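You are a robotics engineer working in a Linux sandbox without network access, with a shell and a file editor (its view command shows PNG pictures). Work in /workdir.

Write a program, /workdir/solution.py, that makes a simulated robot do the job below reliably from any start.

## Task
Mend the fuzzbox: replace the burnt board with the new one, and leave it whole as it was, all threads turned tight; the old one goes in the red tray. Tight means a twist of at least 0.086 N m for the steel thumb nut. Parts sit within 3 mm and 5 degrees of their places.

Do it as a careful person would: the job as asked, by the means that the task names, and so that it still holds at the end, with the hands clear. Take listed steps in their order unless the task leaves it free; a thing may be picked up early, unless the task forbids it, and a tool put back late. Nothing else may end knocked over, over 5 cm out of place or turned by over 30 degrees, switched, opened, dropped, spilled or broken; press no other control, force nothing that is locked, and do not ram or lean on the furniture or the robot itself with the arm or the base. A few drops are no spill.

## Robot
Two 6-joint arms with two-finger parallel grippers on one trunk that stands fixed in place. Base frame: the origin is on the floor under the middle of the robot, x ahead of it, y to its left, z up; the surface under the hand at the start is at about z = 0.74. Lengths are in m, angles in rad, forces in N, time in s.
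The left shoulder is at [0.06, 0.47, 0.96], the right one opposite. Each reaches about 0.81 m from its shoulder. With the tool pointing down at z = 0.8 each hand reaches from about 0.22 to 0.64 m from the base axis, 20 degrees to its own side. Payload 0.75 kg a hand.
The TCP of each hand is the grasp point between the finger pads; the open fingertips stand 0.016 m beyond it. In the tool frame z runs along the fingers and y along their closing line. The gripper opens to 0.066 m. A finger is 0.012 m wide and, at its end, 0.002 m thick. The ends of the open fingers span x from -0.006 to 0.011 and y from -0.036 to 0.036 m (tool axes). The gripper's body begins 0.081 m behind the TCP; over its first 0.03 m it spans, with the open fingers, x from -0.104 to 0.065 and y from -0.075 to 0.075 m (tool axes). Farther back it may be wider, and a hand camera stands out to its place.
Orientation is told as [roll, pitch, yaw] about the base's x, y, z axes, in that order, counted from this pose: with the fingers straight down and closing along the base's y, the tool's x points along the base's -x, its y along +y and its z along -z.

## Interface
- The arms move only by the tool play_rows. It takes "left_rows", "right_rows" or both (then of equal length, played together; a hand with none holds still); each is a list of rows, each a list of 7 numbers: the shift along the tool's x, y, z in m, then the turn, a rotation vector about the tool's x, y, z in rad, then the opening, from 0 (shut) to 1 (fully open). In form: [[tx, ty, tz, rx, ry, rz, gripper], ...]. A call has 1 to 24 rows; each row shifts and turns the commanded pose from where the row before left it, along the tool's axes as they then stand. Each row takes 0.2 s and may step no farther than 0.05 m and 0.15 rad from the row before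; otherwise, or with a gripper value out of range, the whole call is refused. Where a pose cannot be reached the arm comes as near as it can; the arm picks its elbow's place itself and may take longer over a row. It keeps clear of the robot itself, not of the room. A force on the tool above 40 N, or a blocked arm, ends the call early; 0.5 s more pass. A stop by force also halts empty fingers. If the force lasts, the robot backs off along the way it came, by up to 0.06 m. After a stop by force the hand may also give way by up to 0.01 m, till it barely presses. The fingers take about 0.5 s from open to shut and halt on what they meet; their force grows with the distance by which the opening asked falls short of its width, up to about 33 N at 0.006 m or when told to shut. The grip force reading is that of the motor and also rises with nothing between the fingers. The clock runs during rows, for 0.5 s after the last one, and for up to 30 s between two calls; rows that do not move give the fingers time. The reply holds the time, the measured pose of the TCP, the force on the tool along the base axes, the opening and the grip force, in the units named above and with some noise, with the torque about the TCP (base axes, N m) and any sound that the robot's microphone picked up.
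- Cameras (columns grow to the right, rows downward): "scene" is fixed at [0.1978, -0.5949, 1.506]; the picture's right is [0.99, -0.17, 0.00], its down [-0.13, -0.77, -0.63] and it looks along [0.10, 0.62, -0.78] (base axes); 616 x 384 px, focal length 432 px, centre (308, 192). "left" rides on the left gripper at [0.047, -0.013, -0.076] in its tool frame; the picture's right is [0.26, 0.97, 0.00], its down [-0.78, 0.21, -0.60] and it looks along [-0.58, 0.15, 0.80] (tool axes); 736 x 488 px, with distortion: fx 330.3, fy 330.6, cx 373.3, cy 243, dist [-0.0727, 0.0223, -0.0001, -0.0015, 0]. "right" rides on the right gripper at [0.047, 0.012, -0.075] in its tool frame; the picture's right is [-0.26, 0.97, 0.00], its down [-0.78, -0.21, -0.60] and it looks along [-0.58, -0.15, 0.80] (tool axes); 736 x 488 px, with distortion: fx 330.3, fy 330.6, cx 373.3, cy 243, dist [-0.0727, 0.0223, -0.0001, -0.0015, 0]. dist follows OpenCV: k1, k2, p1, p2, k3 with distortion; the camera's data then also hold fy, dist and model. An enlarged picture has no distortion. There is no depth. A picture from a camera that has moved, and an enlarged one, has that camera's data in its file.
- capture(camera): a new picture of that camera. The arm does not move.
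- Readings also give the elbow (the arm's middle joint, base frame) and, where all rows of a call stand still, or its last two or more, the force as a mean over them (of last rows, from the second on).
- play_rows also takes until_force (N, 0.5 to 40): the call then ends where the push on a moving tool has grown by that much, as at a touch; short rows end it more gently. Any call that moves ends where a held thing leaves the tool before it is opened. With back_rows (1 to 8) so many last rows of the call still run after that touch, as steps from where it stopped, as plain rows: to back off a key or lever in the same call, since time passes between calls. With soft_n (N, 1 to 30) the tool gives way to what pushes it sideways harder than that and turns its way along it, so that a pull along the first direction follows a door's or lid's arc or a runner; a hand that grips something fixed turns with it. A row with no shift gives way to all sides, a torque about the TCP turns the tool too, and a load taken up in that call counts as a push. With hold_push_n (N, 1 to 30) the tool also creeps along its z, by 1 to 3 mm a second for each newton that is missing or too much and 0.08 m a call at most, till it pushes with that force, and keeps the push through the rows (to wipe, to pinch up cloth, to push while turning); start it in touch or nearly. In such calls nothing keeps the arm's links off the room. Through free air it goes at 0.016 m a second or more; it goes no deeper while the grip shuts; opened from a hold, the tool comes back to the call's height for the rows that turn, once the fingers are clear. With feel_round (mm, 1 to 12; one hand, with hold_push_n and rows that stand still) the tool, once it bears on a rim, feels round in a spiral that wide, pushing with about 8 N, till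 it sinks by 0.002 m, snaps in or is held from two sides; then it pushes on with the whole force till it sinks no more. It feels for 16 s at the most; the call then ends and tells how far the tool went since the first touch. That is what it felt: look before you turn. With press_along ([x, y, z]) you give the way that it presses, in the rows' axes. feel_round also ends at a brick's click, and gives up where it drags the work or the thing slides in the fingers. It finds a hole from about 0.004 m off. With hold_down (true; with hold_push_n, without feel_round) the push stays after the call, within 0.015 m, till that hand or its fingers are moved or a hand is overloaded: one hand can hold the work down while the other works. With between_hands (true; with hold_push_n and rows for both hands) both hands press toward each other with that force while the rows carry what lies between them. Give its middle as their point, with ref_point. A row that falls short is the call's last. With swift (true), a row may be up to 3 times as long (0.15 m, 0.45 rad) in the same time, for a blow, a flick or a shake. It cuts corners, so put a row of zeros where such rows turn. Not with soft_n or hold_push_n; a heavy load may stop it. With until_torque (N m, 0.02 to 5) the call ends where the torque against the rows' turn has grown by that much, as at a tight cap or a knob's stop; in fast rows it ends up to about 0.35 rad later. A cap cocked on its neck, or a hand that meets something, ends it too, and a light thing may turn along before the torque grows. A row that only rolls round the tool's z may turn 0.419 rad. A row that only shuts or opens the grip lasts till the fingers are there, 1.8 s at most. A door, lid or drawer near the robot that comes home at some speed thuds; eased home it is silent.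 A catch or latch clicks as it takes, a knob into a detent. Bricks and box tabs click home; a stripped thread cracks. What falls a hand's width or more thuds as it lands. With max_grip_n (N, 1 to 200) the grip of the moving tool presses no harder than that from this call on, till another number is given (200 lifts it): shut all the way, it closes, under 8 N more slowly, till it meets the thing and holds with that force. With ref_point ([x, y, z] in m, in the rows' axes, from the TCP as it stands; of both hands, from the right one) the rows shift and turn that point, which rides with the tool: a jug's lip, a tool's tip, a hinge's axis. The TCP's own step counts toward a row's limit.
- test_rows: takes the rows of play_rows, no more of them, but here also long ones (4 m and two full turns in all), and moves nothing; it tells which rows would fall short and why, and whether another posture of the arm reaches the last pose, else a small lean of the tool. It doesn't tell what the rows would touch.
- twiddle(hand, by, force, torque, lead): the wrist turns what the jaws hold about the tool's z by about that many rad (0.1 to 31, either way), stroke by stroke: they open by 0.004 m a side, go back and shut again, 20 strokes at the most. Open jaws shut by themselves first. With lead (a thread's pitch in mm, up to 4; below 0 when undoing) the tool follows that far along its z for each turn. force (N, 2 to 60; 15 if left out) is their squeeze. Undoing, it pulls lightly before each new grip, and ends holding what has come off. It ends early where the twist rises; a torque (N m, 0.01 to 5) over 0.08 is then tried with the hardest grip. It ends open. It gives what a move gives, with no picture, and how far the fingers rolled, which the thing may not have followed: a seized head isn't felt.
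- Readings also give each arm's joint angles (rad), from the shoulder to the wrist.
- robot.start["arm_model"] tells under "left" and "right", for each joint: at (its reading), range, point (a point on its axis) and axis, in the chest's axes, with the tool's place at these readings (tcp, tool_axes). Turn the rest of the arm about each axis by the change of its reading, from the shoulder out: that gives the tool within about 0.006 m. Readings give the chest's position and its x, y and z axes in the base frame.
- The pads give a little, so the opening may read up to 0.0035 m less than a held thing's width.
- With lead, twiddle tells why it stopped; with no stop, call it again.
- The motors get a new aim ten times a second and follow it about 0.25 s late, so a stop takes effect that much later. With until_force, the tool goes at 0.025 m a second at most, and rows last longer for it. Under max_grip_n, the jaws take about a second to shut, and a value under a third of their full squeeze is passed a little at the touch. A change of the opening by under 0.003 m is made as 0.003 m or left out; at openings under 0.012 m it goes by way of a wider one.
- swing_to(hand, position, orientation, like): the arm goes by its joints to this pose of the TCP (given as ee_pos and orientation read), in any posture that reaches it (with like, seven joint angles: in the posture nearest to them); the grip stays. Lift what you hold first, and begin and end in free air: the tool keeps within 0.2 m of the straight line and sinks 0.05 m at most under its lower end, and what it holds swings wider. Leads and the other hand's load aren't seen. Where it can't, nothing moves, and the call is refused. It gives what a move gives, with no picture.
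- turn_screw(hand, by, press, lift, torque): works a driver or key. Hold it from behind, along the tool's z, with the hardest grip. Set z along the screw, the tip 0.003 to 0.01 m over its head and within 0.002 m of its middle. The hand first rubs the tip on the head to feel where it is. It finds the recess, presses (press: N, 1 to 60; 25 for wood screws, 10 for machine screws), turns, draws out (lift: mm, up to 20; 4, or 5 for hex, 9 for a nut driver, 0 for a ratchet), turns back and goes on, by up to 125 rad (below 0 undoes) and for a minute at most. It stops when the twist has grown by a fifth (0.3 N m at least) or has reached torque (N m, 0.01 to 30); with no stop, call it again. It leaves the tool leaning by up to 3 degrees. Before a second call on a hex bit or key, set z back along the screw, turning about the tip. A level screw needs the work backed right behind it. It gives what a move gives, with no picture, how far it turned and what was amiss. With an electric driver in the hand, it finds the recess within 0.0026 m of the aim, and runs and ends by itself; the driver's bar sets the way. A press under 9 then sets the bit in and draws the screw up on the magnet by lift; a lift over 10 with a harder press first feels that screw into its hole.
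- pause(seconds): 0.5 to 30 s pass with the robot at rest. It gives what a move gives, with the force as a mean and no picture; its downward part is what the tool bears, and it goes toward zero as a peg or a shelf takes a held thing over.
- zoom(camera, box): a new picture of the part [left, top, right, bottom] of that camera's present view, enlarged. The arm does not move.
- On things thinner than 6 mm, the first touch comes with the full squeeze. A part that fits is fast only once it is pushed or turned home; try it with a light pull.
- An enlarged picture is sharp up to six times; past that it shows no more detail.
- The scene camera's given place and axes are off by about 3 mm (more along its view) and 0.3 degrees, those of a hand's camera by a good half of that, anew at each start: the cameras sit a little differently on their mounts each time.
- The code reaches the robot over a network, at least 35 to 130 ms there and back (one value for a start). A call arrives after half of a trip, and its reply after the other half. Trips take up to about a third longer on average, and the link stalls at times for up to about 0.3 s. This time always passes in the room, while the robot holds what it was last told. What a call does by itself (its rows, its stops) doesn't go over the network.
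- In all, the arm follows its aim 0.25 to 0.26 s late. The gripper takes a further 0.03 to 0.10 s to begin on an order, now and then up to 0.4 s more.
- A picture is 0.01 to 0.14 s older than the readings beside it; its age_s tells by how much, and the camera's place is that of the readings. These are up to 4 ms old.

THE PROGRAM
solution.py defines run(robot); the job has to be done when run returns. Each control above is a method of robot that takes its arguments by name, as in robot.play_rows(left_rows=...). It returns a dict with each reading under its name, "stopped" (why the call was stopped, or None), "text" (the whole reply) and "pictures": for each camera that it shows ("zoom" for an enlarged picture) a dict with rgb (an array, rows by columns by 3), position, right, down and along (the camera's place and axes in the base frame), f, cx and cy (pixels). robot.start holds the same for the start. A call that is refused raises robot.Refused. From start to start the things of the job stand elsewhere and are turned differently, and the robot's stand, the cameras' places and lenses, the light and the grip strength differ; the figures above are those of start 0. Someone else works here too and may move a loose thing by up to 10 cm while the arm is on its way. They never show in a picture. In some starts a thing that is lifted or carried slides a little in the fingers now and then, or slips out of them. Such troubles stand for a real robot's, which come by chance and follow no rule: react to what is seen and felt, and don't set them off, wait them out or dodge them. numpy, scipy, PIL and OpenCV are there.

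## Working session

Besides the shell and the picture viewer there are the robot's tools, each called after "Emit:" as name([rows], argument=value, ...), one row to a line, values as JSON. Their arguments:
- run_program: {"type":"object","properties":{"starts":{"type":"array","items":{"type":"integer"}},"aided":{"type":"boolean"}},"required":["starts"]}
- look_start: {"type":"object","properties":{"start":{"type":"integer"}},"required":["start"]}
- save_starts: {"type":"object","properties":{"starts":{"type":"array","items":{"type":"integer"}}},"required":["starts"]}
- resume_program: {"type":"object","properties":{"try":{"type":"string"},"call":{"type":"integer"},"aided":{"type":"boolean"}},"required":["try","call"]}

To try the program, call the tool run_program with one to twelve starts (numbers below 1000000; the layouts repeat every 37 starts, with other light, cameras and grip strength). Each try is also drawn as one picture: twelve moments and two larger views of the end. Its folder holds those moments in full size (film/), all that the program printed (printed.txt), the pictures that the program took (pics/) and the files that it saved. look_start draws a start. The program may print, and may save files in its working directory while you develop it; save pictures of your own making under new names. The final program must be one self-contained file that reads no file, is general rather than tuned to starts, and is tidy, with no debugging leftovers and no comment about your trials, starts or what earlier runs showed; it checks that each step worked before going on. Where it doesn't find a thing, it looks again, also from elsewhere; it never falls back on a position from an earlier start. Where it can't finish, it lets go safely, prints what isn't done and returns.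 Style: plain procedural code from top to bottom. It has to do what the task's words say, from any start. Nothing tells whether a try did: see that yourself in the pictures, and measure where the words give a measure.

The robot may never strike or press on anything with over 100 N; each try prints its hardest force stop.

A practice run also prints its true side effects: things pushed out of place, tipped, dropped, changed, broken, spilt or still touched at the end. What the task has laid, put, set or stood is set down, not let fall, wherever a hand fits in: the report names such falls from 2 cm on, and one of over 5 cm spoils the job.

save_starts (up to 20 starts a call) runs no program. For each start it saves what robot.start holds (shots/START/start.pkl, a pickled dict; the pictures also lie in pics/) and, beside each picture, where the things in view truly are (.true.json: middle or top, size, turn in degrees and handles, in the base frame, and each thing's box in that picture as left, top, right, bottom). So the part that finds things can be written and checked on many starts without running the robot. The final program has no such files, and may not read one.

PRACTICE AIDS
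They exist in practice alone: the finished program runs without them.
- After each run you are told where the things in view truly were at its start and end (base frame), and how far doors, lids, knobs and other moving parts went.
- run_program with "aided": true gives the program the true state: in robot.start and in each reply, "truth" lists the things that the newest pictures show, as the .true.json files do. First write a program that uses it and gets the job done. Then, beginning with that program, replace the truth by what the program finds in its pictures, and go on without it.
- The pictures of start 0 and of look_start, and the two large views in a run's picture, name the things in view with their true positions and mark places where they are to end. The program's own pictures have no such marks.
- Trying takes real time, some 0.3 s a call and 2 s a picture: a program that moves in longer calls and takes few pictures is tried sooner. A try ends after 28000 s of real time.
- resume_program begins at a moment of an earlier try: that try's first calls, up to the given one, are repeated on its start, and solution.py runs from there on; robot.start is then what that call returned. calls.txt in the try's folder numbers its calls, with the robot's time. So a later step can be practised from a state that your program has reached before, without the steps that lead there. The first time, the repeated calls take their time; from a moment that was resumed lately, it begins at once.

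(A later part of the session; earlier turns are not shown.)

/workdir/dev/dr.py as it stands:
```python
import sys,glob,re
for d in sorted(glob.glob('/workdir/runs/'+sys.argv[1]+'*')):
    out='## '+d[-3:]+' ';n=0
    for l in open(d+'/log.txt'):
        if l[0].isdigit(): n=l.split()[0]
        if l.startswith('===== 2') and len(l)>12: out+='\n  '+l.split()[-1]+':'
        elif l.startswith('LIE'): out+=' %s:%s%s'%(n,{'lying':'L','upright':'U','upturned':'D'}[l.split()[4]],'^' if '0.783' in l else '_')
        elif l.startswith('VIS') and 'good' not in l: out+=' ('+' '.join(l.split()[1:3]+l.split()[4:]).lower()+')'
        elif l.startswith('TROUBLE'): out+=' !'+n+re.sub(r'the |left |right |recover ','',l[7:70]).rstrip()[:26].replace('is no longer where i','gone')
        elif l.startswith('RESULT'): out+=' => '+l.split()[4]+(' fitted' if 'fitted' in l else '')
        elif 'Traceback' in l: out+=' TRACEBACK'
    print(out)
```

Emit:
run_program(starts=[22,23,25,27,28,29,30,31], aided=true)

```text
start 22: the program ran to its end; ended at 1378 s after 834 calls; force stops 0; side effects: none; picture: runs/046_start22/film.png
truly, at the start (base frame, m): fuzzbox case middle [0.387, 0.12, 0.769], turned -80.0 degrees; fuzzbox cover middle [0.387, 0.12, 0.793], turned -80.0 degrees; new board middle [0.266, 0.356, 0.756], turned -65.0 degrees; steel thumb nut middle [0.364, 0.174, 0.789], turned -80.0 degrees; steel thumb nut middle [0.383, 0.062, 0.789], turned -80.0 degrees; cream pedal knob middle [0.421, 0.15, 0.793], turned -80.0 degrees; cream pedal knob middle [0.429, 0.103, 0.793], turned -80.0 degrees; red tray top [0.309, -0.131, 0.744], turned -104.0 degrees; red tray middle [0.309, -0.131, 0.752], turned -104.0 degrees; blue spares tray middle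 [0.266, 0.356, 0.746], turned -65.0 degrees; fuzzbox leaflet middle [0.604, 0.14, 0.873], turned -93.0 degrees; red patch lead middle [0.642, 0.48, 0.748]; red plug middle [0.621, 0.586, 0.751], turned 0.0 degrees; yellow patch lead middle [0.641, -0.21, 0.748]; grey cable mat middle [0.68, 0.505, 0.742], turned -90.0 degrees; red plug middle [0.661, 0.586, 0.751], turned 0.0 degrees
truly, at the end (base frame, m): fuzzbox case middle [0.382, 0.074, 0.769], turned -98.0 degrees; fuzzbox cover middle [0.382, 0.074, 0.793], turned -98.0 degrees; new board middle [0.266, 0.356, 0.756], turned -65.0 degrees; steel thumb nut middle [0.281, 0.205, 0.746], turned -147.0 degrees; steel thumb nut middle [0.361, 0.019, 0.789], turned -98.0 degrees; cream pedal knob middle [0.358, 0.24, 0.748], turned -178.0 degrees; cream pedal knob middle [0.417, 0.045, 0.793], turned -98.0 degrees; red tray top [0.309, -0.131, 0.744], turned -104.0 degrees; blue spares tray middle [0.266, 0.356, 0.746], turned -65.0 degrees; red tray middle [0.309, -0.131, 0.752], turned -104.0 degrees; yellow plug middle [0.621, -0.316, 0.751], turned 0.0 degrees; fuzzbox leaflet middle [0.615, 0.139, 0.873], turned -94.0 degrees; red patch lead middle [0.642, 0.48, 0.748]; yellow plug middle [0.661, -0.316, 0.751], turned 0.0 degrees; red plug middle [0.621, 0.586, 0.751], turned 0.0 degrees

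start 23: the program ran to its end; ended at 1461 s after 853 calls; force stops 0; side effects: none; picture: runs/046_start23/film.png
truly, at the start (base frame, m): fuzzbox case middle [0.341, -0.008, 0.769], turned -82.0 degrees; fuzzbox cover middle [0.341, -0.008, 0.793], turned -82.0 degrees; new board middle [0.323, 0.227, 0.756], turned -105.0 degrees; steel thumb nut middle [0.319, 0.047, 0.789], turned -82.0 degrees; steel thumb nut middle [0.335, -0.066, 0.789], turned -82.0 degrees; cream pedal knob middle [0.375, 0.021, 0.793], turned -82.0 degrees; cream pedal knob middle [0.382, -0.026, 0.793], turned -82.0 degrees; red tray top [0.36, -0.341, 0.744], turned -84.0 degrees; blue spares tray middle [0.323, 0.227, 0.746], turned -105.0 degrees; red tray middle [0.36, -0.341, 0.752], turned -84.0 degrees; fuzzbox leaflet middle [0.592, -0.027, 0.873], turned -90.0 degrees; yellow patch lead middle [0.641, -0.36, 0.748]
truly, at the end (base frame, m): fuzzbox case middle [0.379, -0.011, 0.769], turned -97.0 degrees; fuzzbox cover middle [0.379, -0.011, 0.793], turned -97.0 degrees; new board middle [0.323, 0.227, 0.756], turned -105.0 degrees; steel thumb nut middle [0.372, 0.047, 0.789], turned -97.0 degrees; steel thumb nut middle [0.391, -0.202, 0.746], turned 75.0 degrees; cream pedal knob middle [0.42, 0.008, 0.793], turned -97.0 degrees; cream pedal knob middle [0.322, -0.205, 0.748], turned -20.0 degrees; red tray top [0.36, -0.341, 0.744], turned -84.0 degrees; red tray middle [0.36, -0.341, 0.752], turned -84.0 degrees; blue spares tray middle [0.323, 0.227, 0.746], turned -105.0 degrees; red plug middle [0.621, 0.436, 0.751], turned 0.0 degrees; yellow plug middle [0.621, -0.466, 0.751], turned 0.0 degrees; yellow patch lead middle [0.641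, -0.36, 0.748]; red patch lead middle [0.642, 0.33, 0.748]; red plug middle [0.661, 0.436, 0.751], turned 0.0 degrees; yellow plug middle [0.661, -0.466, 0.751], turned 0.0 degrees
Trouble: the right hand met something on its way down

start 25: the program ran to its end; ended at 1678 s after 951 calls; force stops 0; side effects: none; picture: runs/046_start25/film.png
truly, at the start (base frame, m): fuzzbox case middle [0.389, 0.114, 0.769], turned -80.0 degrees; fuzzbox cover middle [0.389, 0.114, 0.793], turned -80.0 degrees; new board middle [0.318, 0.412, 0.756], turned -68.0 degrees; steel thumb nut middle [0.366, 0.168, 0.789], turned -80.0 degrees; steel thumb nut middle [0.385, 0.055, 0.789], turned -80.0 degrees; cream pedal knob middle [0.423, 0.144, 0.793], turned -80.0 degrees; cream pedal knob middle [0.431, 0.097, 0.793], turned -80.0 degrees; red tray top [0.287, -0.153, 0.744], turned -120.0 degrees; red tray middle [0.287, -0.153, 0.752], turned -120.0 degrees; blue spares tray middle [0.318, 0.412, 0.746], turned -68.0 degrees; fuzzbox leaflet middle [0.603, 0.132, 0.873], turned -85.0 degrees; yellow patch lead middle [0.641, -0.21, 0.748]; red patch lead middle [0.642, 0.48, 0.748]
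truly, at the end (base frame, m): fuzzbox case middle [0.386, 0.048, 0.769], turned -98.0 degrees; fuzzbox cover middle [0.386, 0.048, 0.793], turned -98.0 degrees; new board middle [0.318, 0.412, 0.756], turned -68.0 degrees; steel thumb nut middle [0.38, 0.106, 0.789], turned -98.0 degrees; steel thumb nut middle [0.41, -0.189, 0.746], turned 59.0 degrees; cream pedal knob middle [0.427, 0.066, 0.793], turned -98.0 degrees; cream pedal knob middle [0.443, 0.223, 0.748], turned 108.0 degrees; red tray top [0.287, -0.153, 0.744], turned -120.0 degrees; blue spares tray middle [0.318, 0.412, 0.746], turned -68.0 degrees; red tray middle [0.287, -0.153, 0.752], turned -120.0 degrees; yellow plug middle [0.621, -0.316, 0.751], turned 0.0 degrees; red patch lead middle [0.642, 0.48, 0.748]; fuzzbox leaflet middle [0.616, 0.13, 0.873], turned -86.0 degrees; yellow plug middle [0.661, -0.316, 0.751], turned 0.0 degrees; red plug middle [0.621, 0.586, 0.751], turned 0.0 degrees; yellow patch lead middle [0.641, -0.21, 0.748]

start 27: the program ran to its end; ended at 1510 s after 893 calls; force stops 0; side effects: none; picture: runs/046_start27/film.png
truly, at the start (base frame, m): fuzzbox case middle [0.4, -0.058, 0.769], turned -108.0 degrees; fuzzbox cover middle [0.4, -0.058, 0.793], turned -108.0 degrees; new board middle [0.399, 0.27, 0.756], turned -53.0 degrees; steel thumb nut middle [0.404, 0.001, 0.789], turned -108.0 degrees; steel thumb nut middle [0.369, -0.108, 0.789], turned -108.0 degrees; cream pedal knob middle [0.443, -0.047, 0.793], turned -108.0 degrees; cream pedal knob middle [0.428, -0.092, 0.793], turned -108.0 degrees; red tray top [0.43, -0.31, 0.744], turned -76.0 degrees; red tray middle [0.43, -0.31, 0.752], turned -76.0 degrees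; blue spares tray middle [0.399, 0.27, 0.746], turned -53.0 degrees; fuzzbox leaflet middle [0.667, -0.003, 0.873], turned -88.0 degrees; yellow patch lead middle [0.691, -0.36, 0.748]
truly, at the end (base frame, m): fuzzbox case middle [0.398, -0.059, 0.769], turned -108.0 degrees; fuzzbox cover middle [0.398, -0.059, 0.793], turned -108.0 degrees; new board middle [0.399, 0.27, 0.756], turned -53.0 degrees; steel thumb nut middle [0.403, -0.001, 0.789], turned -108.0 degrees; steel thumb nut middle [0.296, -0.186, 0.746], turned 41.0 degrees; cream pedal knob middle [0.442, -0.048, 0.793], turned -108.0 degrees; cream pedal knob middle [0.301, -0.259, 0.748], turned -34.0 degrees; red tray top [0.43, -0.31, 0.744], turned -76.0 degrees; red tray middle [0.43, -0.31, 0.752], turned -76.0 degrees; blue spares tray middle [0.399, 0.27, 0.746], turned -53.0 degrees; red plug middle [0.671, 0.436, 0.751], turned 0.0 degrees; yellow plug middle [0.671, -0.466, 0.751], turned 0.0 degrees; yellow patch lead middle [0.691, -0.36, 0.748]; red patch lead middle [0.692, 0.33, 0.748]
Trouble: the right hand was stopped: stopped in row 22 (right hand): the held thing left the tool; the commanded pose is now the measured one

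start 28: the program ran to its end; ended at 1544 s after 866 calls; force stops 0; side effects: none; picture: runs/046_start28/film.png
truly, at the start (base frame, m): fuzzbox case middle [0.445, 0.016, 0.769], turned -87.0 degrees; fuzzbox cover middle [0.445, 0.016, 0.793], turned -87.0 degrees; new board middle [0.479, 0.284, 0.756], turned -83.0 degrees; steel thumb nut middle [0.428, 0.073, 0.789], turned -87.0 degrees; steel thumb nut middle [0.434, -0.041, 0.789], turned -87.0 degrees; cream pedal knob middle [0.482, 0.042, 0.793], turned -87.0 degrees; cream pedal knob middle [0.484, -0.006, 0.793], turned -87.0 degrees; red tray top [0.462, -0.274, 0.744], turned -79.0 degrees; blue spares tray middle [0.479, 0.284, 0.746], turned -83.0 degrees; red tray middle [0.462, -0.274, 0.752], turned -79.0 degrees
truly, at the end (base frame, m): fuzzbox case middle [0.4, 0.024, 0.769], turned -98.0 degrees; fuzzbox cover middle [0.4, 0.024, 0.793], turned -98.0 degrees; new board middle [0.483, 0.283, 0.756], turned -84.0 degrees; steel thumb nut middle [0.438, 0.191, 0.75], turned 108.0 degrees; steel thumb nut middle [0.378, -0.031, 0.789], turned -98.0 degrees; cream pedal knob middle [0.434, -0.006, 0.793], turned -98.0 degrees; red tray top [0.462, -0.274, 0.744], turned -79.0 degrees; red tray middle [0.462, -0.274, 0.752], turned -79.0 degrees; blue spares tray middle [0.483, 0.283, 0.746], turned -84.0 degrees
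Trouble: the left hand met something on its way down
Trouble: the left hand met something on its way down
Trouble: the left hand met something on its way down

start 29: the program ran to its end; ended at 1588 s after 939 calls; force stops 0; side effects: none; picture: runs/046_start29/film.png
truly, at the start (base frame, m): fuzzbox case middle [0.366, 0.045, 0.769], turned -90.0 degrees; fuzzbox cover middle [0.366, 0.045, 0.793], turned -90.0 degrees; new board middle [0.388, 0.283, 0.756], turned -67.0 degrees; steel thumb nut middle [0.352, 0.102, 0.789], turned -90.0 degrees; steel thumb nut middle [0.353, -0.012, 0.789], turned -90.0 degrees; cream pedal knob middle [0.404, 0.069, 0.793], turned -90.0 degrees; cream pedal knob middle [0.405, 0.021, 0.793], turned -90.0 degrees; red tray top [0.395, -0.265, 0.744], turned -125.0 degrees; blue spares tray middle [0.388, 0.283, 0.746], turned -67.0 degrees; red tray middle [0.395, -0.265, 0.752], turned -125.0 degrees; fuzzbox leaflet middle [0.614, 0.041, 0.873], turned -95.0 degrees
truly, at the end (base frame, m): fuzzbox case middle [0.386, 0.044, 0.769], turned -98.0 degrees; fuzzbox cover middle [0.386, 0.044, 0.793], turned -98.0 degrees; new board middle [0.388, 0.283, 0.756], turned -67.0 degrees; steel thumb nut middle [0.38, 0.103, 0.789], turned -98.0 degrees; steel thumb nut middle [0.323, -0.148, 0.746], turned 72.0 degrees; cream pedal knob middle [0.427, 0.063, 0.793], turned -98.0 degrees; cream pedal knob middle [0.262, 0.121, 0.748], turned -24.0 degrees; red tray top [0.395, -0.265, 0.744], turned -125.0 degrees; red tray middle [0.395, -0.265, 0.752], turned -125.0 degrees; blue spares tray middle [0.388, 0.283, 0.746], turned -67.0 degrees; yellow plug middle [0.621, -0.416, 0.751],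 turned 0.0 degrees; yellow patch lead middle [0.641, -0.31, 0.748]; red patch lead middle [0.642, 0.38, 0.748]; yellow plug middle [0.661, -0.416, 0.751], turned 0.0 degrees; black cable mat middle [0.68, -0.335, 0.742], turned -90.0 degrees; grey cable mat middle [0.68, 0.405, 0.742], turned -90.0 degrees
Trouble: the right knob is no longer where it was
Trouble: the right hand met something on its way down
Trouble: the right hand met something on its way down

start 30: the program ran to its end; ended at 1431 s after 844 calls; force stops 0; side effects: none; picture: runs/046_start30/film.png
truly, at the start (base frame, m): fuzzbox case middle [0.398, -0.03, 0.769], turned -105.0 degrees; fuzzbox cover middle [0.398, -0.03, 0.793], turned -105.0 degrees; new board middle [0.36, 0.207, 0.756], turned -123.0 degrees; steel thumb nut middle [0.399, 0.029, 0.789], turned -105.0 degrees; steel thumb nut middle [0.37, -0.081, 0.789], turned -105.0 degrees; cream pedal knob middle [0.441, -0.016, 0.793], turned -105.0 degrees; cream pedal knob middle [0.429, -0.063, 0.793], turned -105.0 degrees; red tray top [0.406, -0.286, 0.744], turned -110.0 degrees; red tray middle [0.406, -0.286, 0.752], turned -110.0 degrees; blue spares tray middle [0.36, 0.207, 0.746], turned -123.0 degrees; fuzzbox leaflet middle [0.651, -0.029, 0.873], turned -92.0 degrees
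truly, at the end (base frame, m): fuzzbox case middle [0.398, -0.025, 0.769], turned -104.0 degrees; fuzzbox cover middle [0.398, -0.025, 0.793], turned -104.0 degrees; new board middle [0.36, 0.207, 0.756], turned -123.0 degrees; steel thumb nut middle [0.411, 0.094, 0.746], turned -131.0 degrees; steel thumb nut middle [0.371, -0.077, 0.789], turned -104.0 degrees; cream pedal knob middle [0.299, -0.214, 0.748], turned 17.0 degrees; cream pedal knob middle [0.429, -0.058, 0.793], turned -104.0 degrees; red tray top [0.406, -0.286, 0.744], turned -110.0 degrees; red tray middle [0.406, -0.286, 0.752], turned -110.0 degrees; blue spares tray middle [0.36, 0.207, 0.746], turned -123.0 degrees; yellow plug middle [0.671, -0.466, 0.751], turned 0.0 degrees; red patch lead middle [0.692, 0.33, 0.748]
Trouble: the left nut is no longer where it was

start 31: the program ran to its end; ended at 593 s after 390 calls; force stops 0; side effects: none; picture: runs/046_start31/film.png
truly, at the start (base frame, m): fuzzbox case middle [0.402, 0.06, 0.769], turned -109.0 degrees; fuzzbox cover middle [0.402, 0.06, 0.793], turned -109.0 degrees; new board middle [0.373, 0.382, 0.756], turned -72.0 degrees; steel thumb nut middle [0.407, 0.119, 0.789], turned -109.0 degrees; steel thumb nut middle [0.37, 0.011, 0.789], turned -109.0 degrees; cream pedal knob middle [0.445, 0.071, 0.793], turned -109.0 degrees; cream pedal knob middle [0.43, 0.025, 0.793], turned -109.0 degrees; red tray top [0.338, -0.173, 0.744], turned -56.0 degrees; red tray middle [0.338, -0.173, 0.752], turned -56.0 degrees; blue spares tray middle [0.373, 0.382, 0.746], turned -72.0 degrees; fuzzbox leaflet middle [0.639, 0.083, 0.873], turned -87.0 degrees
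truly, at the end (base frame, m): fuzzbox case middle [0.385, 0.045, 0.769], turned -110.0 degrees; fuzzbox cover middle [0.385, 0.045, 0.793], turned -110.0 degrees; new board middle [0.373, 0.382, 0.756], turned -72.0 degrees; steel thumb nut middle [0.401, 0.245, 0.746], turned 120.0 degrees; cream pedal knob middle [0.429, 0.055, 0.793], turned -110.0 degrees; cream pedal knob middle [0.528, -0.145, 0.749], turned -107.0 degrees; red tray top [0.338, -0.173, 0.744], turned -56.0 degrees; blue spares tray middle [0.373, 0.382, 0.746], turned -72.0 degrees; red tray middle [0.338, -0.173, 0.752], turned -56.0 degrees; yellow plug middle [0.671, -0.366, 0.751], turned 0.0 degrees
Trouble: the left hand met something on its way down
Trouble: the left hand met something on its way down
Trouble: the left hand met something on its way down
```

```bash
cd /workdir/dev; ls; wc -l parts/*; python3 dr.py 046 | cut -c1-220 | head -80
```

```text
__pycache__
an1.py
an2.py
an3.py
an4.py
an5.py
ba.py
base0.py
build.sh
crop.py
dbg.py
dr.py
dr.sh
drops.txt
ed.py
eng.py
fd.py
fe.py
fing.py
fr.py
go.sh
harness.py
hdr.py
kin.py
lay.py
lg.sh
lint.py
main.py
mont.py
parts
parts_v1
parts_v2
parts_v3
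parts_v4
parts_v5
rng.sh
sh1.py
show.py
sm.sh
tips.py
tips2.py
tru.py
vis0.py
x1.py
xdrop.py
xsw.py
  104 parts/10_head.py
  118 parts/20_shapes.py
  241 parts/30_arm.py
  141 parts/40_vis.py
  254 parts/50_find.py
  191 parts/60_hand.py
  412 parts/70_job.py
 1461 total
## t22 
  knob: 336:L_ 372:D^ 408:L^ 444:U^ => True
  nut: 506:D^ 542:L^ 578:U^ => True
  knob: 640:L_ 676:D^ 712:L^ 748:U^ => True
  nut: 810:U_ => True
## t23 
  knob: 333:L_ 369:U^ => True
  nut: 440:L_ 476:L^ 512:D^ 548:L^ 584:U^ => True
  knob: 646:L_ 682:D^ 718:L^ 754:U^ => True
  nut: !785 <lambda> hand met somethi
  knob: 829:U^ => True
## t25 
  knob: 347:D_ 383:L^ 419:U^ => True
  nut: 483:U^ => True
  knob: 547:L_ 583:L^ 619:D^ 655:L^ 691:U^ => True
  nut: 755:U_ => True
  knob: 819:L^ 855:D^ 891:L^ 927:U^ => True
## t27 
  knob: 277:L_ 313:L^ 349:D^ 385:L^ 421:U^ => True
  nut: 483:U_ => True
  knob: 545:L_ 581:U^ => True
  nut: 643:D_ !652 hand was stopped: stopped 681:D^ 735:L^ 771:U^ => True
  knob: 833:L^ 869:U^ => True
## t28 
  knob: 340:D^ 376:L^ 412:U^ => True
  nut: 519:L_ 555:U^ => True
  knob: 617:L_ 653:U^ => True
  nut: 724:L_ !729 hand met something on its 778:L_ !783 hand met something on its 859:L_ !864 hand met something on its => False
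## t29 
  knob: 350:D_ 387:L^ 423:U^ => True
  nut: 487:L_ 523:D^ 559:L^ 595:U^ => True
  knob: !624 <lambda> knob is no longe
  nut: !636 <lambda> hand met somethi
  knob: 687:D^ 723:L^ 759:U^ => True
  nut: !792 <lambda> hand met somethi
  knob: 843:L_ 879:L^ 915:U^ => True
## t30 
  knob: 284:L_ 320:D^ 356:L^ 392:U^ => True
  nut: !421 <lambda> nut is no longer
  knob: 465:D_ 510:L^ 546:U^ => True
  nut: 619:D_ 655:L^ 691:U^ => True
  knob: 756:U_ => True
  nut: 820:U_ => True
## t31 
  knob: 335:L_ !338 hand met something on its 360:L_ !363 hand met something on its 385:L_ !388 hand met something on its => False
```

```bash
cd /workdir/dev; cat parts/10_head.py parts/20_shapes.py parts/30_arm.py
```

```text
"""Mend the fuzzbox: take it apart, swap the board and put it together again.

Poses are 4 x 4 matrices in the base frame. A thing's shape is a list of convex
solids, whose outlines are fitted to the edges in the hand cameras' pictures.
"""
from itertools import product
from types import SimpleNamespace

import cv2
import numpy as np
from numpy.linalg import inv, norm
from scipy.optimize import least_squares
from scipy.spatial.transform import Rotation

X, Y, Z = np.eye(3)
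DOWN = np.diag([-1.0, 1.0, -1.0])  # tool axes with the fingers straight down
JOINTS = [0, 1, 3, 4, 5, 6]
STICTION = np.array([0.0045, 0.013, 0.007, 0.002, 0.003, 0.005])  # rad that a joint trails its command
STIFFNESS = np.array([80.0, 245.0, 215.0, 58.0, 92.0, 40.0])  # N m for each rad that it is held back
REACH = 0.565  # shoulder to wrist, with the elbow still well bent
WRIST = 0.2  # wrist to TCP
TIP = 0.016  # TCP to fingertips
PINCH = np.array([0.002, 0, 0.010])  # where the pads take hold, in tool axes
NEAREST = 0.28  # least x at which a hand gets down to the table beside the robot's stand
SPAN = 0.066  # full opening
TABLE = 0.74
DECK = TABLE + 0.043  # top face of the cover on the closed box
THREAD = 0.0046  # how far a nut rises before it is free
LEAD = 0.0008 / (2 * np.pi)  # and how far for each rad
TIGHT = 0.086  # twist at which a nut counts as tight
STROKE = 5.5  # turn of the wrist for each grip on a nut
TRAVEL = 0.865  # height of the TCP between places


# ---------------------------------------------------------------- geometry

def turn(vector):
    return cv2.Rodrigues(np.asarray(vector, float))[0]


def turn_vector(matrix):
    return Rotation.from_matrix(matrix[:3, :3]).as_rotvec()


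def frame(place=(0, 0, 0), axes=None):
    pose = np.eye(4)
    pose[:3, 3] = place
    if axes is not None:
        pose[:3, :3] = axes
    return pose


def level(place, yaw=0.0):
    return frame(place, turn(yaw * Z))


def yaw_of(pose):
    return np.arctan2(pose[1, 0], pose[0, 0])


def wrap(angle):
    return (angle + np.pi) % (2 * np.pi) - np.pi


def nearest_angle(angles, wanted):
    return min(angles, key=lambda angle: abs(wrap(angle - wanted)))


def carry(pose, points):
    return np.asarray(points, float) @ pose[:3, :3].T + pose[:3, 3]


def difference(pose, other):
    """Shift and turn vector that lead from other to pose."""
    return np.r_[pose[:3, 3] - other[:3, 3], turn_vector(pose @ inv(other))]


def nudge(pose, change):
    return frame(pose[:3, 3] + change[:3], turn(change[3:]) @ pose[:3, :3])


def raised(pose, height):
    return frame(height * Z) @ pose


def prism(plan, *heights):
    return np.array([[x, y, z] for z in heights for x, y in plan])


def circle(radius, x=0.0, y=0.0):
    return [(x + radius * np.cos(a), y + radius * np.sin(a)) for a in np.arange(32) * np.pi / 16]


def oblong(length, width, radius=0.0, x=0.0, y=0.0):
    arc = np.linspace(0, np.pi / 2, 4 if radius else 1)
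    return [(x + i * (length / 2 - radius * (1 - np.cos(a))), y + j * (width / 2 - radius * (1 - np.sin(a))))
            for i in (-1, 1) for j in (-1, 1) for a in arc]


def require(condition, trouble):
    if not condition:
        raise RuntimeError(trouble)


# ---------------------------------------------------------------- shapes
# A shape lists its solids from front to back, each as (points, cue, traits...). The cue tells how the
# logarithms of red, green and blue step up across the outline, going in; a solid without one only hides
# what follows. Of a "top" solid only the upper edge counts, and what follows a "hollow" one lies inside it.

CUES = {"pink": (1, -2, 1), "green": (-1, 2, -1), "warm": (1.5, 0, -1.5), "red": (1.5, -1.5, 0),
        "pale": (-2, 1, 1.5), "dark": (-0.4, -0.4, -0.4), "sooty": (-2.5, 2, 0), "black": (-1.5, 0.3, 0.3),
        "any": (0, 0, 0)}

# The box's frame lies in the middle of the cover's top face, y toward the knobs.
STUDS = [(-0.057, -0.014), (0.057, -0.014)]
SHAFTS = [(-0.024, 0.038), (0.024, 0.038)]
SWITCH = (0.0, -0.030)
FLATS = 0.06 + np.arange(12) * np.pi / 6  # yaws at which the pads meet the flats of a knob, and so don't turn it

BUTTON = [(prism(circle(0.0063, *SWITCH), 0.023), "green"), (prism(circle(0.009, *SWITCH), 0, 0.023), None)]
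CLOSED = BUTTON + [(np.vstack([prism(oblong(0.145, 0.12), 0), prism(oblong(0.143, 0.118), -0.04)]), "pink", "top")]
COVER = BUTTON + [(prism(oblong(0.145, 0.12), -0.003, 0), "pink")]
PINS = [(prism(circle(0.0035, *at), -0.035, 0.014), None) for at in STUDS + SHAFTS]
FLOOR = prism(oblong(0.1342, 0.1091, 0.003), -0.0352)
CASE = PINS + [(prism(circle(0.0085, *at), -0.035, -0.011), None) for at in SHAFTS] + [
    (prism(oblong(0.1452, 0.12, 0.006), -0.04, -0.0041), "pink", "top", "hollow"), (FLOOR, None, "hollow"),
    (prism(oblong(0.139, 0.1145, 0.003), -0.0025), "green", "hollow"), (FLOOR, "green")]
NUT = [(prism(circle(0.0106), 0.0125), "pale", "hollow"), (prism(circle(0.0028), 0.013), "dark")]
KNOB = [(prism(circle(0.0088), 0.016), "pale"), (prism(circle(0.0097), 0.0006, 0.0147), "any")]
ON_ITS_SIDE = frame(axes=turn(np.pi / 2 * Y))
LYING_NUT = [(carry(raised(ON_ITS_SIDE, 0.0105), prism(circle(0.0108)[12:21], -0.0048, 0.0048)), "pale")]
LYING_KNOB = [(carry(raised(ON_ITS_SIDE, 0.0095), prism(circle(0.0097), -0.0075, 0.0075)), "pale")]
UPTURNED_NUT = [(prism(circle(0.0106), 0.0095), "pale", "hollow"), (prism(circle(0.0028), 0.013), "dark")]
UPTURNED_KNOB = [(prism(circle(0.0095), 0.0158), "pale", "hollow"), (prism(circle(0.003), 0.016), "dark")]
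FITTED_NUT = [(prism(circle(0.0106), 0.0125), "green"), (prism(circle(0.011), 0, 0.013), None)]
STUD_TIP = [(np.vstack([prism(circle(0.0018), 0.0125), prism(circle(0.0023), 0, 0.01)]), "green")]
SHAFT_TIP = [(prism(circle(0.002), 0.0147), "green")]
FITTED_KNOB = [(prism(circle(0.0097), 0.0006, 0.0147), "green")]
TRAY = [(prism(oblong(0.14, 0.11, 0.0075), 0.003, 0.0225), "warm", "top")]

HANDLE = prism(oblong(0.0196, 0.0156), 0.0096, 0.0242)
PLATE = prism(oblong(0.0759, 0.0459), 0.008, 0.0096)
CAPACITORS = [(prism(circle(0.004, 0.028, y), 0.0096, 0.018), None) for y in (-0.012, 0.012)]
RESISTORS = [(prism(oblong(0.009, 0.003, 0.001, -0.028, y), 0.0116), "red") for y in (-0.015, -0.005, 0.005, 0.015)]
NEW_BOARD = [(HANDLE, "warm")] + CAPACITORS + RESISTORS + [(PLATE, "green")]
BURNT_BOARD = [(HANDLE, None)] + CAPACITORS + [(PLATE, "black")]
BURNT_BOARD_ON_RED = BURNT_BOARD[:-1] + [(PLATE, "sooty")]

# One finger with a margin, as two solids; y counts from its pad.
FINGER = [np.array([(0.009, -0.001, 0.019), (-0.0035, -0.001, 0.019), (0.009, 0.003, 0.019), (-0.014, -0.001, -0.06),
                    (0.025, -0.001, -0.06), (0.025, 0.036, -0.06), (-0.014, 0.036, -0.06)]),
          np.array([(0.021, 0.014, -0.028), (0.021, 0.03, -0.028), (0.028, 0.05, -0.045), (-0.02, 0.03, -0.03),
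                    (-0.02, 0.05, -0.06), (0.028, 0.0, -0.06), (0.028, 0.05, -0.06)])]

# The ends of the two open fingers, exactly.
FINGER_END = np.vstack([prism(oblong(0.0098, 0.0018, 0, 0.0034, 0.0009), 0.0166),
                        prism(oblong(0.0182, 0.0097, 0, 0.0035, 0.00485), -0.0034)])
FINGER_ROOT = prism(oblong(0.0202, 0.0117, 0, 0.0035, 0.00485), -0.02, -0.0024)
FINGERTIPS = [((solid + SPAN / 2 * Y) * [1, side, 1], cue)
              for side in (1, -1) for solid, cue in ((FINGER_ROOT, None), (FINGER_END, "black"))]


def shifted(shape, pose):
    return [(carry(pose, solid), *facts) for solid, *facts in shape]


# ---------------------------------------------------------------- things

def new_thing(name, shape, size, level_z=TABLE, pinch=(0, 0, 0), **facts):
    """size is the thing's length and width, level_z the height of its frame when it stands on the table."""
    return SimpleNamespace(name=name, shape=shape, size=size, level_z=level_z, round=size[0] == size[1],
                           pinch=np.array(pinch), pose=None, spot=None, fitted=False, dropped_by=None, **facts)


def new_part(name, shape, size, seat, pinch, width, depth, fitted_shape=(), pin=(), tumbled=((), ()), level_z=TABLE):
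    """seat is the part's place in the box's frame and depth how far above it the part begins to go in.
    It is gripped at pinch, in its own frame, and the opening then reads width."""
    part = new_thing(name, shape, size, level_z, pinch, seat=frame(seat), width=width, depth=depth,
                     fitted_shape=fitted_shape, pin=shifted(pin, frame([*seat[:2], 0])), in_hand=None, rise=0.0)
    part.upright_shape, part.lying_shape, part.upturned_shape = shape, *tumbled
    part.fitted = True
    return part


def new_job(robot):
    job = SimpleNamespace(
        robot=robot, arms=[new_arm(robot, "left"), new_arm(robot, "right")],
        box=new_thing("the fuzzbox", None, (0.151, 0.12), DECK),
        tray=new_thing("the red tray", TRAY, (0.14, 0.11)),
        knobs=[new_part(f"the {side} knob", KNOB, (0.02, 0.02), (*at, 0.002), (0, 0, 0.009), 0.018, 0.013,
                        FITTED_KNOB, SHAFT_TIP, (LYING_KNOB, UPTURNED_KNOB))
               for side, at in zip(("left", "right"), SHAFTS)],
        nuts=[new_part(f"the {side} nut", NUT, (0.022, 0.022), (*at, 0), (0, 0, 0.0095), 0.02, 0.0084,
                       FITTED_NUT, STUD_TIP, (LYING_NUT, UPTURNED_NUT))
              for side, at in zip(("left", "right"), STUDS)],
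        cover=new_part("the cover", COVER, (0.145, 0.12), (0, 0, 0), (*SWITCH, 0.014), 0.012, 0.017,
                       level_z=TABLE + 0.003),
        burnt=new_part("the burnt board", BURNT_BOARD, (0.076, 0.046), (0, -0.02, -0.036), (0, 0, 0.019), 0.015, 0.008),
        spare=new_part("the new board", NEW_BOARD, (0.076, 0.046), (0, -0.02, -0.036), (0, 0, 0.019), 0.015, 0.008))
    job.things = [job.box, job.tray, *job.knobs, *job.nuts, job.cover, job.burnt, job.spare]
    job.arms[0].other, job.arms[1].other = job.arms[::-1]
    set_fitted(job, job.spare, False)
    return job


def set_fitted(job, part, fitted):
    if fitted and not part.fitted:
        part.spot = None
    part.fitted = fitted
    on_top = [solid for small in job.nuts + job.knobs if small.fitted
              for solid in shifted(small.fitted_shape, small.seat)]
    job.box.shape = on_top + CLOSED if job.cover.fitted else CASE


def over_box(job, pose, margin=0.0):
    return (np.abs((inv(job.box.pose) @ pose)[:2, 3]) < np.array(job.cover.size) / 2 + margin).all()


def pose_of(job, thing):
    return job.box.pose @ thing.seat if thing.fitted else thing.pose


# ---------------------------------------------------------------- arms

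def new_arm(robot, name):
    """Everything known of one arm. fix holds what calibration finds: offsets of
    the six joints, a shift of the base, and a shift and turn of the camera."""
    model, chest = robot.start["arm_model"][name], np.array(robot.start["chest position"])
    axes = np.array(model["axis"])[JOINTS]
    arm = SimpleNamespace(
        robot=robot, name=name, side=1 if name == "left" else -1, zero=np.array(model["at"])[JOINTS],
        points=np.array(model["point"])[JOINTS] + chest, axes=axes / norm(axes, axis=1)[:, None],
        tool=frame(model["tcp"] + chest, Rotation.from_matrix(np.transpose(model["tool_axes"])).as_matrix()),
        ends=np.array(model["range"])[JOINTS, 1] - 0.01,
        fix=np.zeros(15), lead=np.zeros(6), sag=np.array([0, -0.014, -0.008, 0, 0, 0]), opening=SPAN,
        tips=np.zeros((0, 3)), bare=0, held=None, lying_low=False, snapped=False, at_rest=False)
    arm.mount = inv(read_pose(arm, robot.start)) @ camera_pose(robot.start["pictures"][name])
    take_readings(arm, robot.start)
    arm.command = chain(arm, arm.angles + arm.sag)[0]
    return arm


def read_pose(arm, reply):
    axes = Rotation.from_euler("xyz", reply[arm.name + "_orientation"]).as_matrix() @ DOWN
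    return frame(reply[arm.name + "_ee_pos"], axes)


def camera_pose(picture):
    axes = np.transpose([picture[key] for key in ("right", "down", "along")])
    return frame(picture["position"], Rotation.from_matrix(axes).as_matrix())


def chain(arm, angles):
    """The tool's pose as the robot reckons it at these joint angles, and its Jacobian."""
    pose, points, axes = np.eye(4), [], []
    for point, axis, angle in zip(arm.points, arm.axes, angles - arm.zero):
        points.append(carry(pose, point))
        axes.append(pose[:3, :3] @ axis)
        spin = turn(axis * angle)
        pose = pose @ frame(point - spin @ point, spin)
    pose = pose @ arm.tool
    return pose, np.hstack([np.cross(axes, pose[:3, 3] - points), axes]).T


def true_pose(arm, angles, fix):
    return frame(fix[6:9]) @ chain(arm, angles + fix[:6])[0]


def true_camera(arm, angles, fix):
    return true_pose(arm, angles, fix) @ nudge(arm.mount, fix[9:])


def angles_at(arm, reading, rough):
    """Joint angles near the rough ones that agree with a pose as it was read."""
    pose, rates = chain(arm, rough)
    weight = np.array([20, 20, 20, 2, 2, 2])
    rates = rates * weight[:, None]
    return rough + np.linalg.solve(rates.T @ rates + np.eye(6), rates.T @ (difference(reading, pose) * weight))


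def angles_for(arm, goal, angles):
    """Joint angles that truly put the tool at goal, or as near as the elbow allows."""
    for _ in range(25):
        pose, rates = chain(arm, angles + arm.fix[:6])
        weight = np.array([1, 1, 1, 0.05, 0.05, 0.05])
        miss, rates = difference(goal, frame(arm.fix[6:9]) @ pose) * weight, rates * weight[:, None]
        step = np.linalg.lstsq(rates, miss, rcond=None)[0]
        if angles[2] + step[2] < 0.42:
            bend, column = 0.42 - angles[2], rates[:, 2].copy()
            rates[:, 2] = 0
            step = np.linalg.lstsq(rates, miss - bend * column, rcond=None)[0]
            step[2] = bend
        angles = angles + step * 0.3 / max(0.3, np.abs(step).max())
        if np.abs(step).max() < 1e-4:
            break
    return angles


def take_readings(arm, reply):
    arm.angles = angles_at(arm, read_pose(arm, reply), np.array(reply[arm.name + "_joint angles"])[JOINTS])
    arm.pose = true_pose(arm, arm.angles, arm.fix)
    arm.width = reply[arm.name + "_gripper_width"]
    arm.snapped |= "snap" in reply["text"]


def play(arm, commands, **options):
    """Send these commanded poses, with more between them where a row would be too long."""
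    rows = []
    for command in commands:
        start, way = arm.command, difference(command, arm.command)
        only_rolls = norm(way[:3]) + norm(np.cross(way[3:], start[:3, 2])) < 1e-7
        count = int(max(norm(way[:3]) / 0.048, norm(way[3:]) / (0.41 if only_rolls else 0.145))) + 1
        for share in np.arange(1, count + 1) / count:
            step = inv(arm.command) @ nudge(start, way * share)
            rows.append(np.r_[step[:3, 3], turn_vector(step), arm.opening / SPAN].round(7).tolist())
            arm.command = nudge(start, way * share)
    arm.at_rest = False
    for first in range(0, len(rows), 24):
        reply = arm.robot.play_rows(**{arm.name + "_rows": rows[first:first + 24]}, **options)
        take_readings(arm, reply)
        if reply["stopped"]:
            for either in (arm, arm.other):
                take_readings(either, reply)
                either.command, either.at_rest = chain(either, either.angles + either.sag)[0], False
            require("torque grew" in reply["text"], f"the {arm.name} hand was stopped: {reply['stopped']}")
            break
        if "out of reach" in reply["text"]:
            arm.command = chain(arm, arm.angles + arm.sag + arm.lead)[0]
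            break
    return reply


def move(arm, *goals, stride=0.03, free=True, **options):
    """Go through the goals in straight lines. Each joint's command runs ahead by its
    friction; in free air, what is missed at the end corrects the following moves."""
    pose, angles, commands = arm.pose, arm.angles, []
    for goal in goals:
        spin = (facing(arm, goal) - facing(arm, pose)) * np.r_[0, 0, 0, Z]
        way = difference(nudge(goal, -spin), pose)
        count = int(max(norm(way[:3]) / stride, norm((way + spin)[3:]) / 0.12)) + 1
        shares = list(np.arange(1, count + 1) / count)
        if goal is goals[-1] and norm(way[:3]) > 0.008 * count:
            shares[-1:] = [1 - 0.4 / count, 1 - 0.12 / count, 1]
        for share in shares:
            following = angles_for(arm, nudge(nudge(pose, way * share), spin * share), angles)
            arm.lead = np.clip(arm.lead + 2.5 * (following - angles), -STICTION, STICTION)
            angles = following
            commands.append(chain(arm, angles + arm.lead + arm.sag)[0])
        pose = goal
    reply = play(arm, commands, **options)
    if free and np.abs(angles - arm.angles).max() < 0.04:
        arm.sag = arm.sag + 0.5 * (angles - arm.angles)
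    return reply


def swing(arm, goal):
    """Go to the goal joint by joint, which also leads through a straight wrist and sets the command anew."""
    bearing = heading(arm, carry(goal, -WRIST * Z))
    twist = facing(arm, goal) - bearing
    seeds = [np.array([-arm.side * bearing, 0.3, 1.8, 0, bend, arm.side * twist]) for bend in (1.0, -0.8)]
    angles = min((angles_for(arm, goal, seed) for seed in seeds), key=lambda found: abs(found[3]))
    path = [chain(arm, between + arm.sag)[0] for between in np.linspace(arm.angles, angles, 25)[1:]]
    orientation = Rotation.from_matrix(path[-1][:3, :3] @ DOWN).as_euler("xyz")
    arm.lead, arm.at_rest = np.zeros(6), False
    try:
        reply = arm.robot.swing_to(hand=arm.name, position=path[-1][:3, 3].tolist(), orientation=orientation.tolist(),
                                   like=np.insert(angles, 2, 0).tolist())
    except arm.robot.Refused:
        play(arm, path)
        return
    take_readings(arm, reply)
    arm.command = chain(arm, arm.angles)[0] if reply["stopped"] else path[-1]
    require(not reply["stopped"], f"the {arm.name} hand was stopped: {reply['stopped']}")


def grip(arm, opening, **options):
    arm.opening = min(opening, SPAN)
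    return play(arm, [arm.command], **options)


def roll(arm, angle, pace=0.4, **options):
    """Turn the wrist alone, clockwise as seen from above."""
    angles = np.linspace(0, angle, int(abs(angle) / pace) + 2)[1:]
    return play(arm, [arm.command @ frame(axes=turn(between * Z)) for between in angles], **options)


def bear(arm, angles, force, **options):
    """Push with this force on what holds the hand at these joint angles."""
    arm.lead = np.zeros(6)
    angles = angles + arm.sag + chain(arm, angles)[1][:3].T @ force / STIFFNESS
    command = chain(arm, np.minimum(angles, arm.ends))[0]
    way = difference(command, arm.command)
    count = int(norm(way[:3]) / 0.006) + 1
    return play(arm, [nudge(arm.command, way * k / count) for k in range(1, count + 1)], **options)


def heading(arm, place):
    """The yaw that points from the shoulder to this place."""
    away = place[:2] - arm.points[1][:2]
    return np.arctan2(away[1], away[0])


def facing(arm, pose):
    """The hand's yaw, counted so that the wrist's roll stays within its range."""
    bearing = heading(arm, carry(pose, -WRIST * Z))
    return bearing + wrap(np.arctan2(-pose[0, 1], pose[1, 1]) - bearing)


def stretch(arm, pose):
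    return norm(carry(pose, -WRIST * Z) - arm.points[1] - arm.fix[6:9])


def best_arm(job, *poses):
    """The arm that gets to all of these poses most easily."""
    return min(job.arms, key=lambda arm: max(norm(pose[:2, 3] - arm.points[1][:2]) for pose in poses))


def hand_pose(place, yaw, lean=0.0):
    """Fingers down, the camera looking along yaw, the fingertips leant that way."""
    return frame(place, turn(yaw * Z) @ turn(-lean * Y) @ DOWN)


def travel(arm, goal):
    """Go to the goal over the top of the work; a load keeps near the robot, to pass in front of the leaflet."""
    stations = [raised(pose, max(0.0, TRAVEL - pose[2, 3])) for pose in (arm.pose, goal)]
    near, far = sorted(stations, key=lambda pose: pose[0, 3])
    surplus = far[0, 3] - max(near[0, 3], 0.38)
    if arm.held and surplus > 0.02 and abs(far[1, 3] - near[1, 3]) > 0.1:
        stations.insert(1, frame(-surplus * X) @ far)
    elif norm(difference(goal, arm.pose) * [1, 1, 0, 0.1, 0.1, 0.1]) < 0.015:
        stations = []
    move(arm, *stations, goal)


def descend(arm, goal):
    travel(arm, raised(goal, 0.03))
    for height in (0.016, 0.006, 0):
        move(arm, raised(goal, height), stride=0.004)
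        require(arm.pose[2, 3] < goal[2, 3] + height + 0.007, f"the {arm.name} hand met something on its way down")


def rest(arm):
    """Take the hand out of the other one's way."""
    if arm.lying_low:
        bear(arm, arm.angles, 0 * Z)
        clear = raised(arm.pose @ frame(-0.08 * Z), 0.055)
        move(arm, raised(arm.pose, 0.01), raised(arm.pose @ frame(-0.05 * Z), 0.015), clear,
             frame([0, 0.08 * arm.side, 0.02]) @ clear, stride=0.015, free=False)
        arm.lying_low = False
    elif arm.pose[2, 3] < TRAVEL:
        move(arm, raised(arm.pose, TRAVEL + 0.02 - arm.pose[2, 3]))
    if not arm.at_rest:
        if norm((arm.pose - arm.other.pose)[:3, 3]) < 0.15:
            move(arm, frame([0, 0.08 * arm.side, 0.03]) @ arm.pose, free=False)
        swing(arm, hand_pose([0.3, 0.38 * arm.side, 0.97], -0.4 * arm.side))
        arm.at_rest = True


def stand_back(job):
    for arm in sorted(job.arms, key=lambda either: either.lying_low):
        rest(arm)
```

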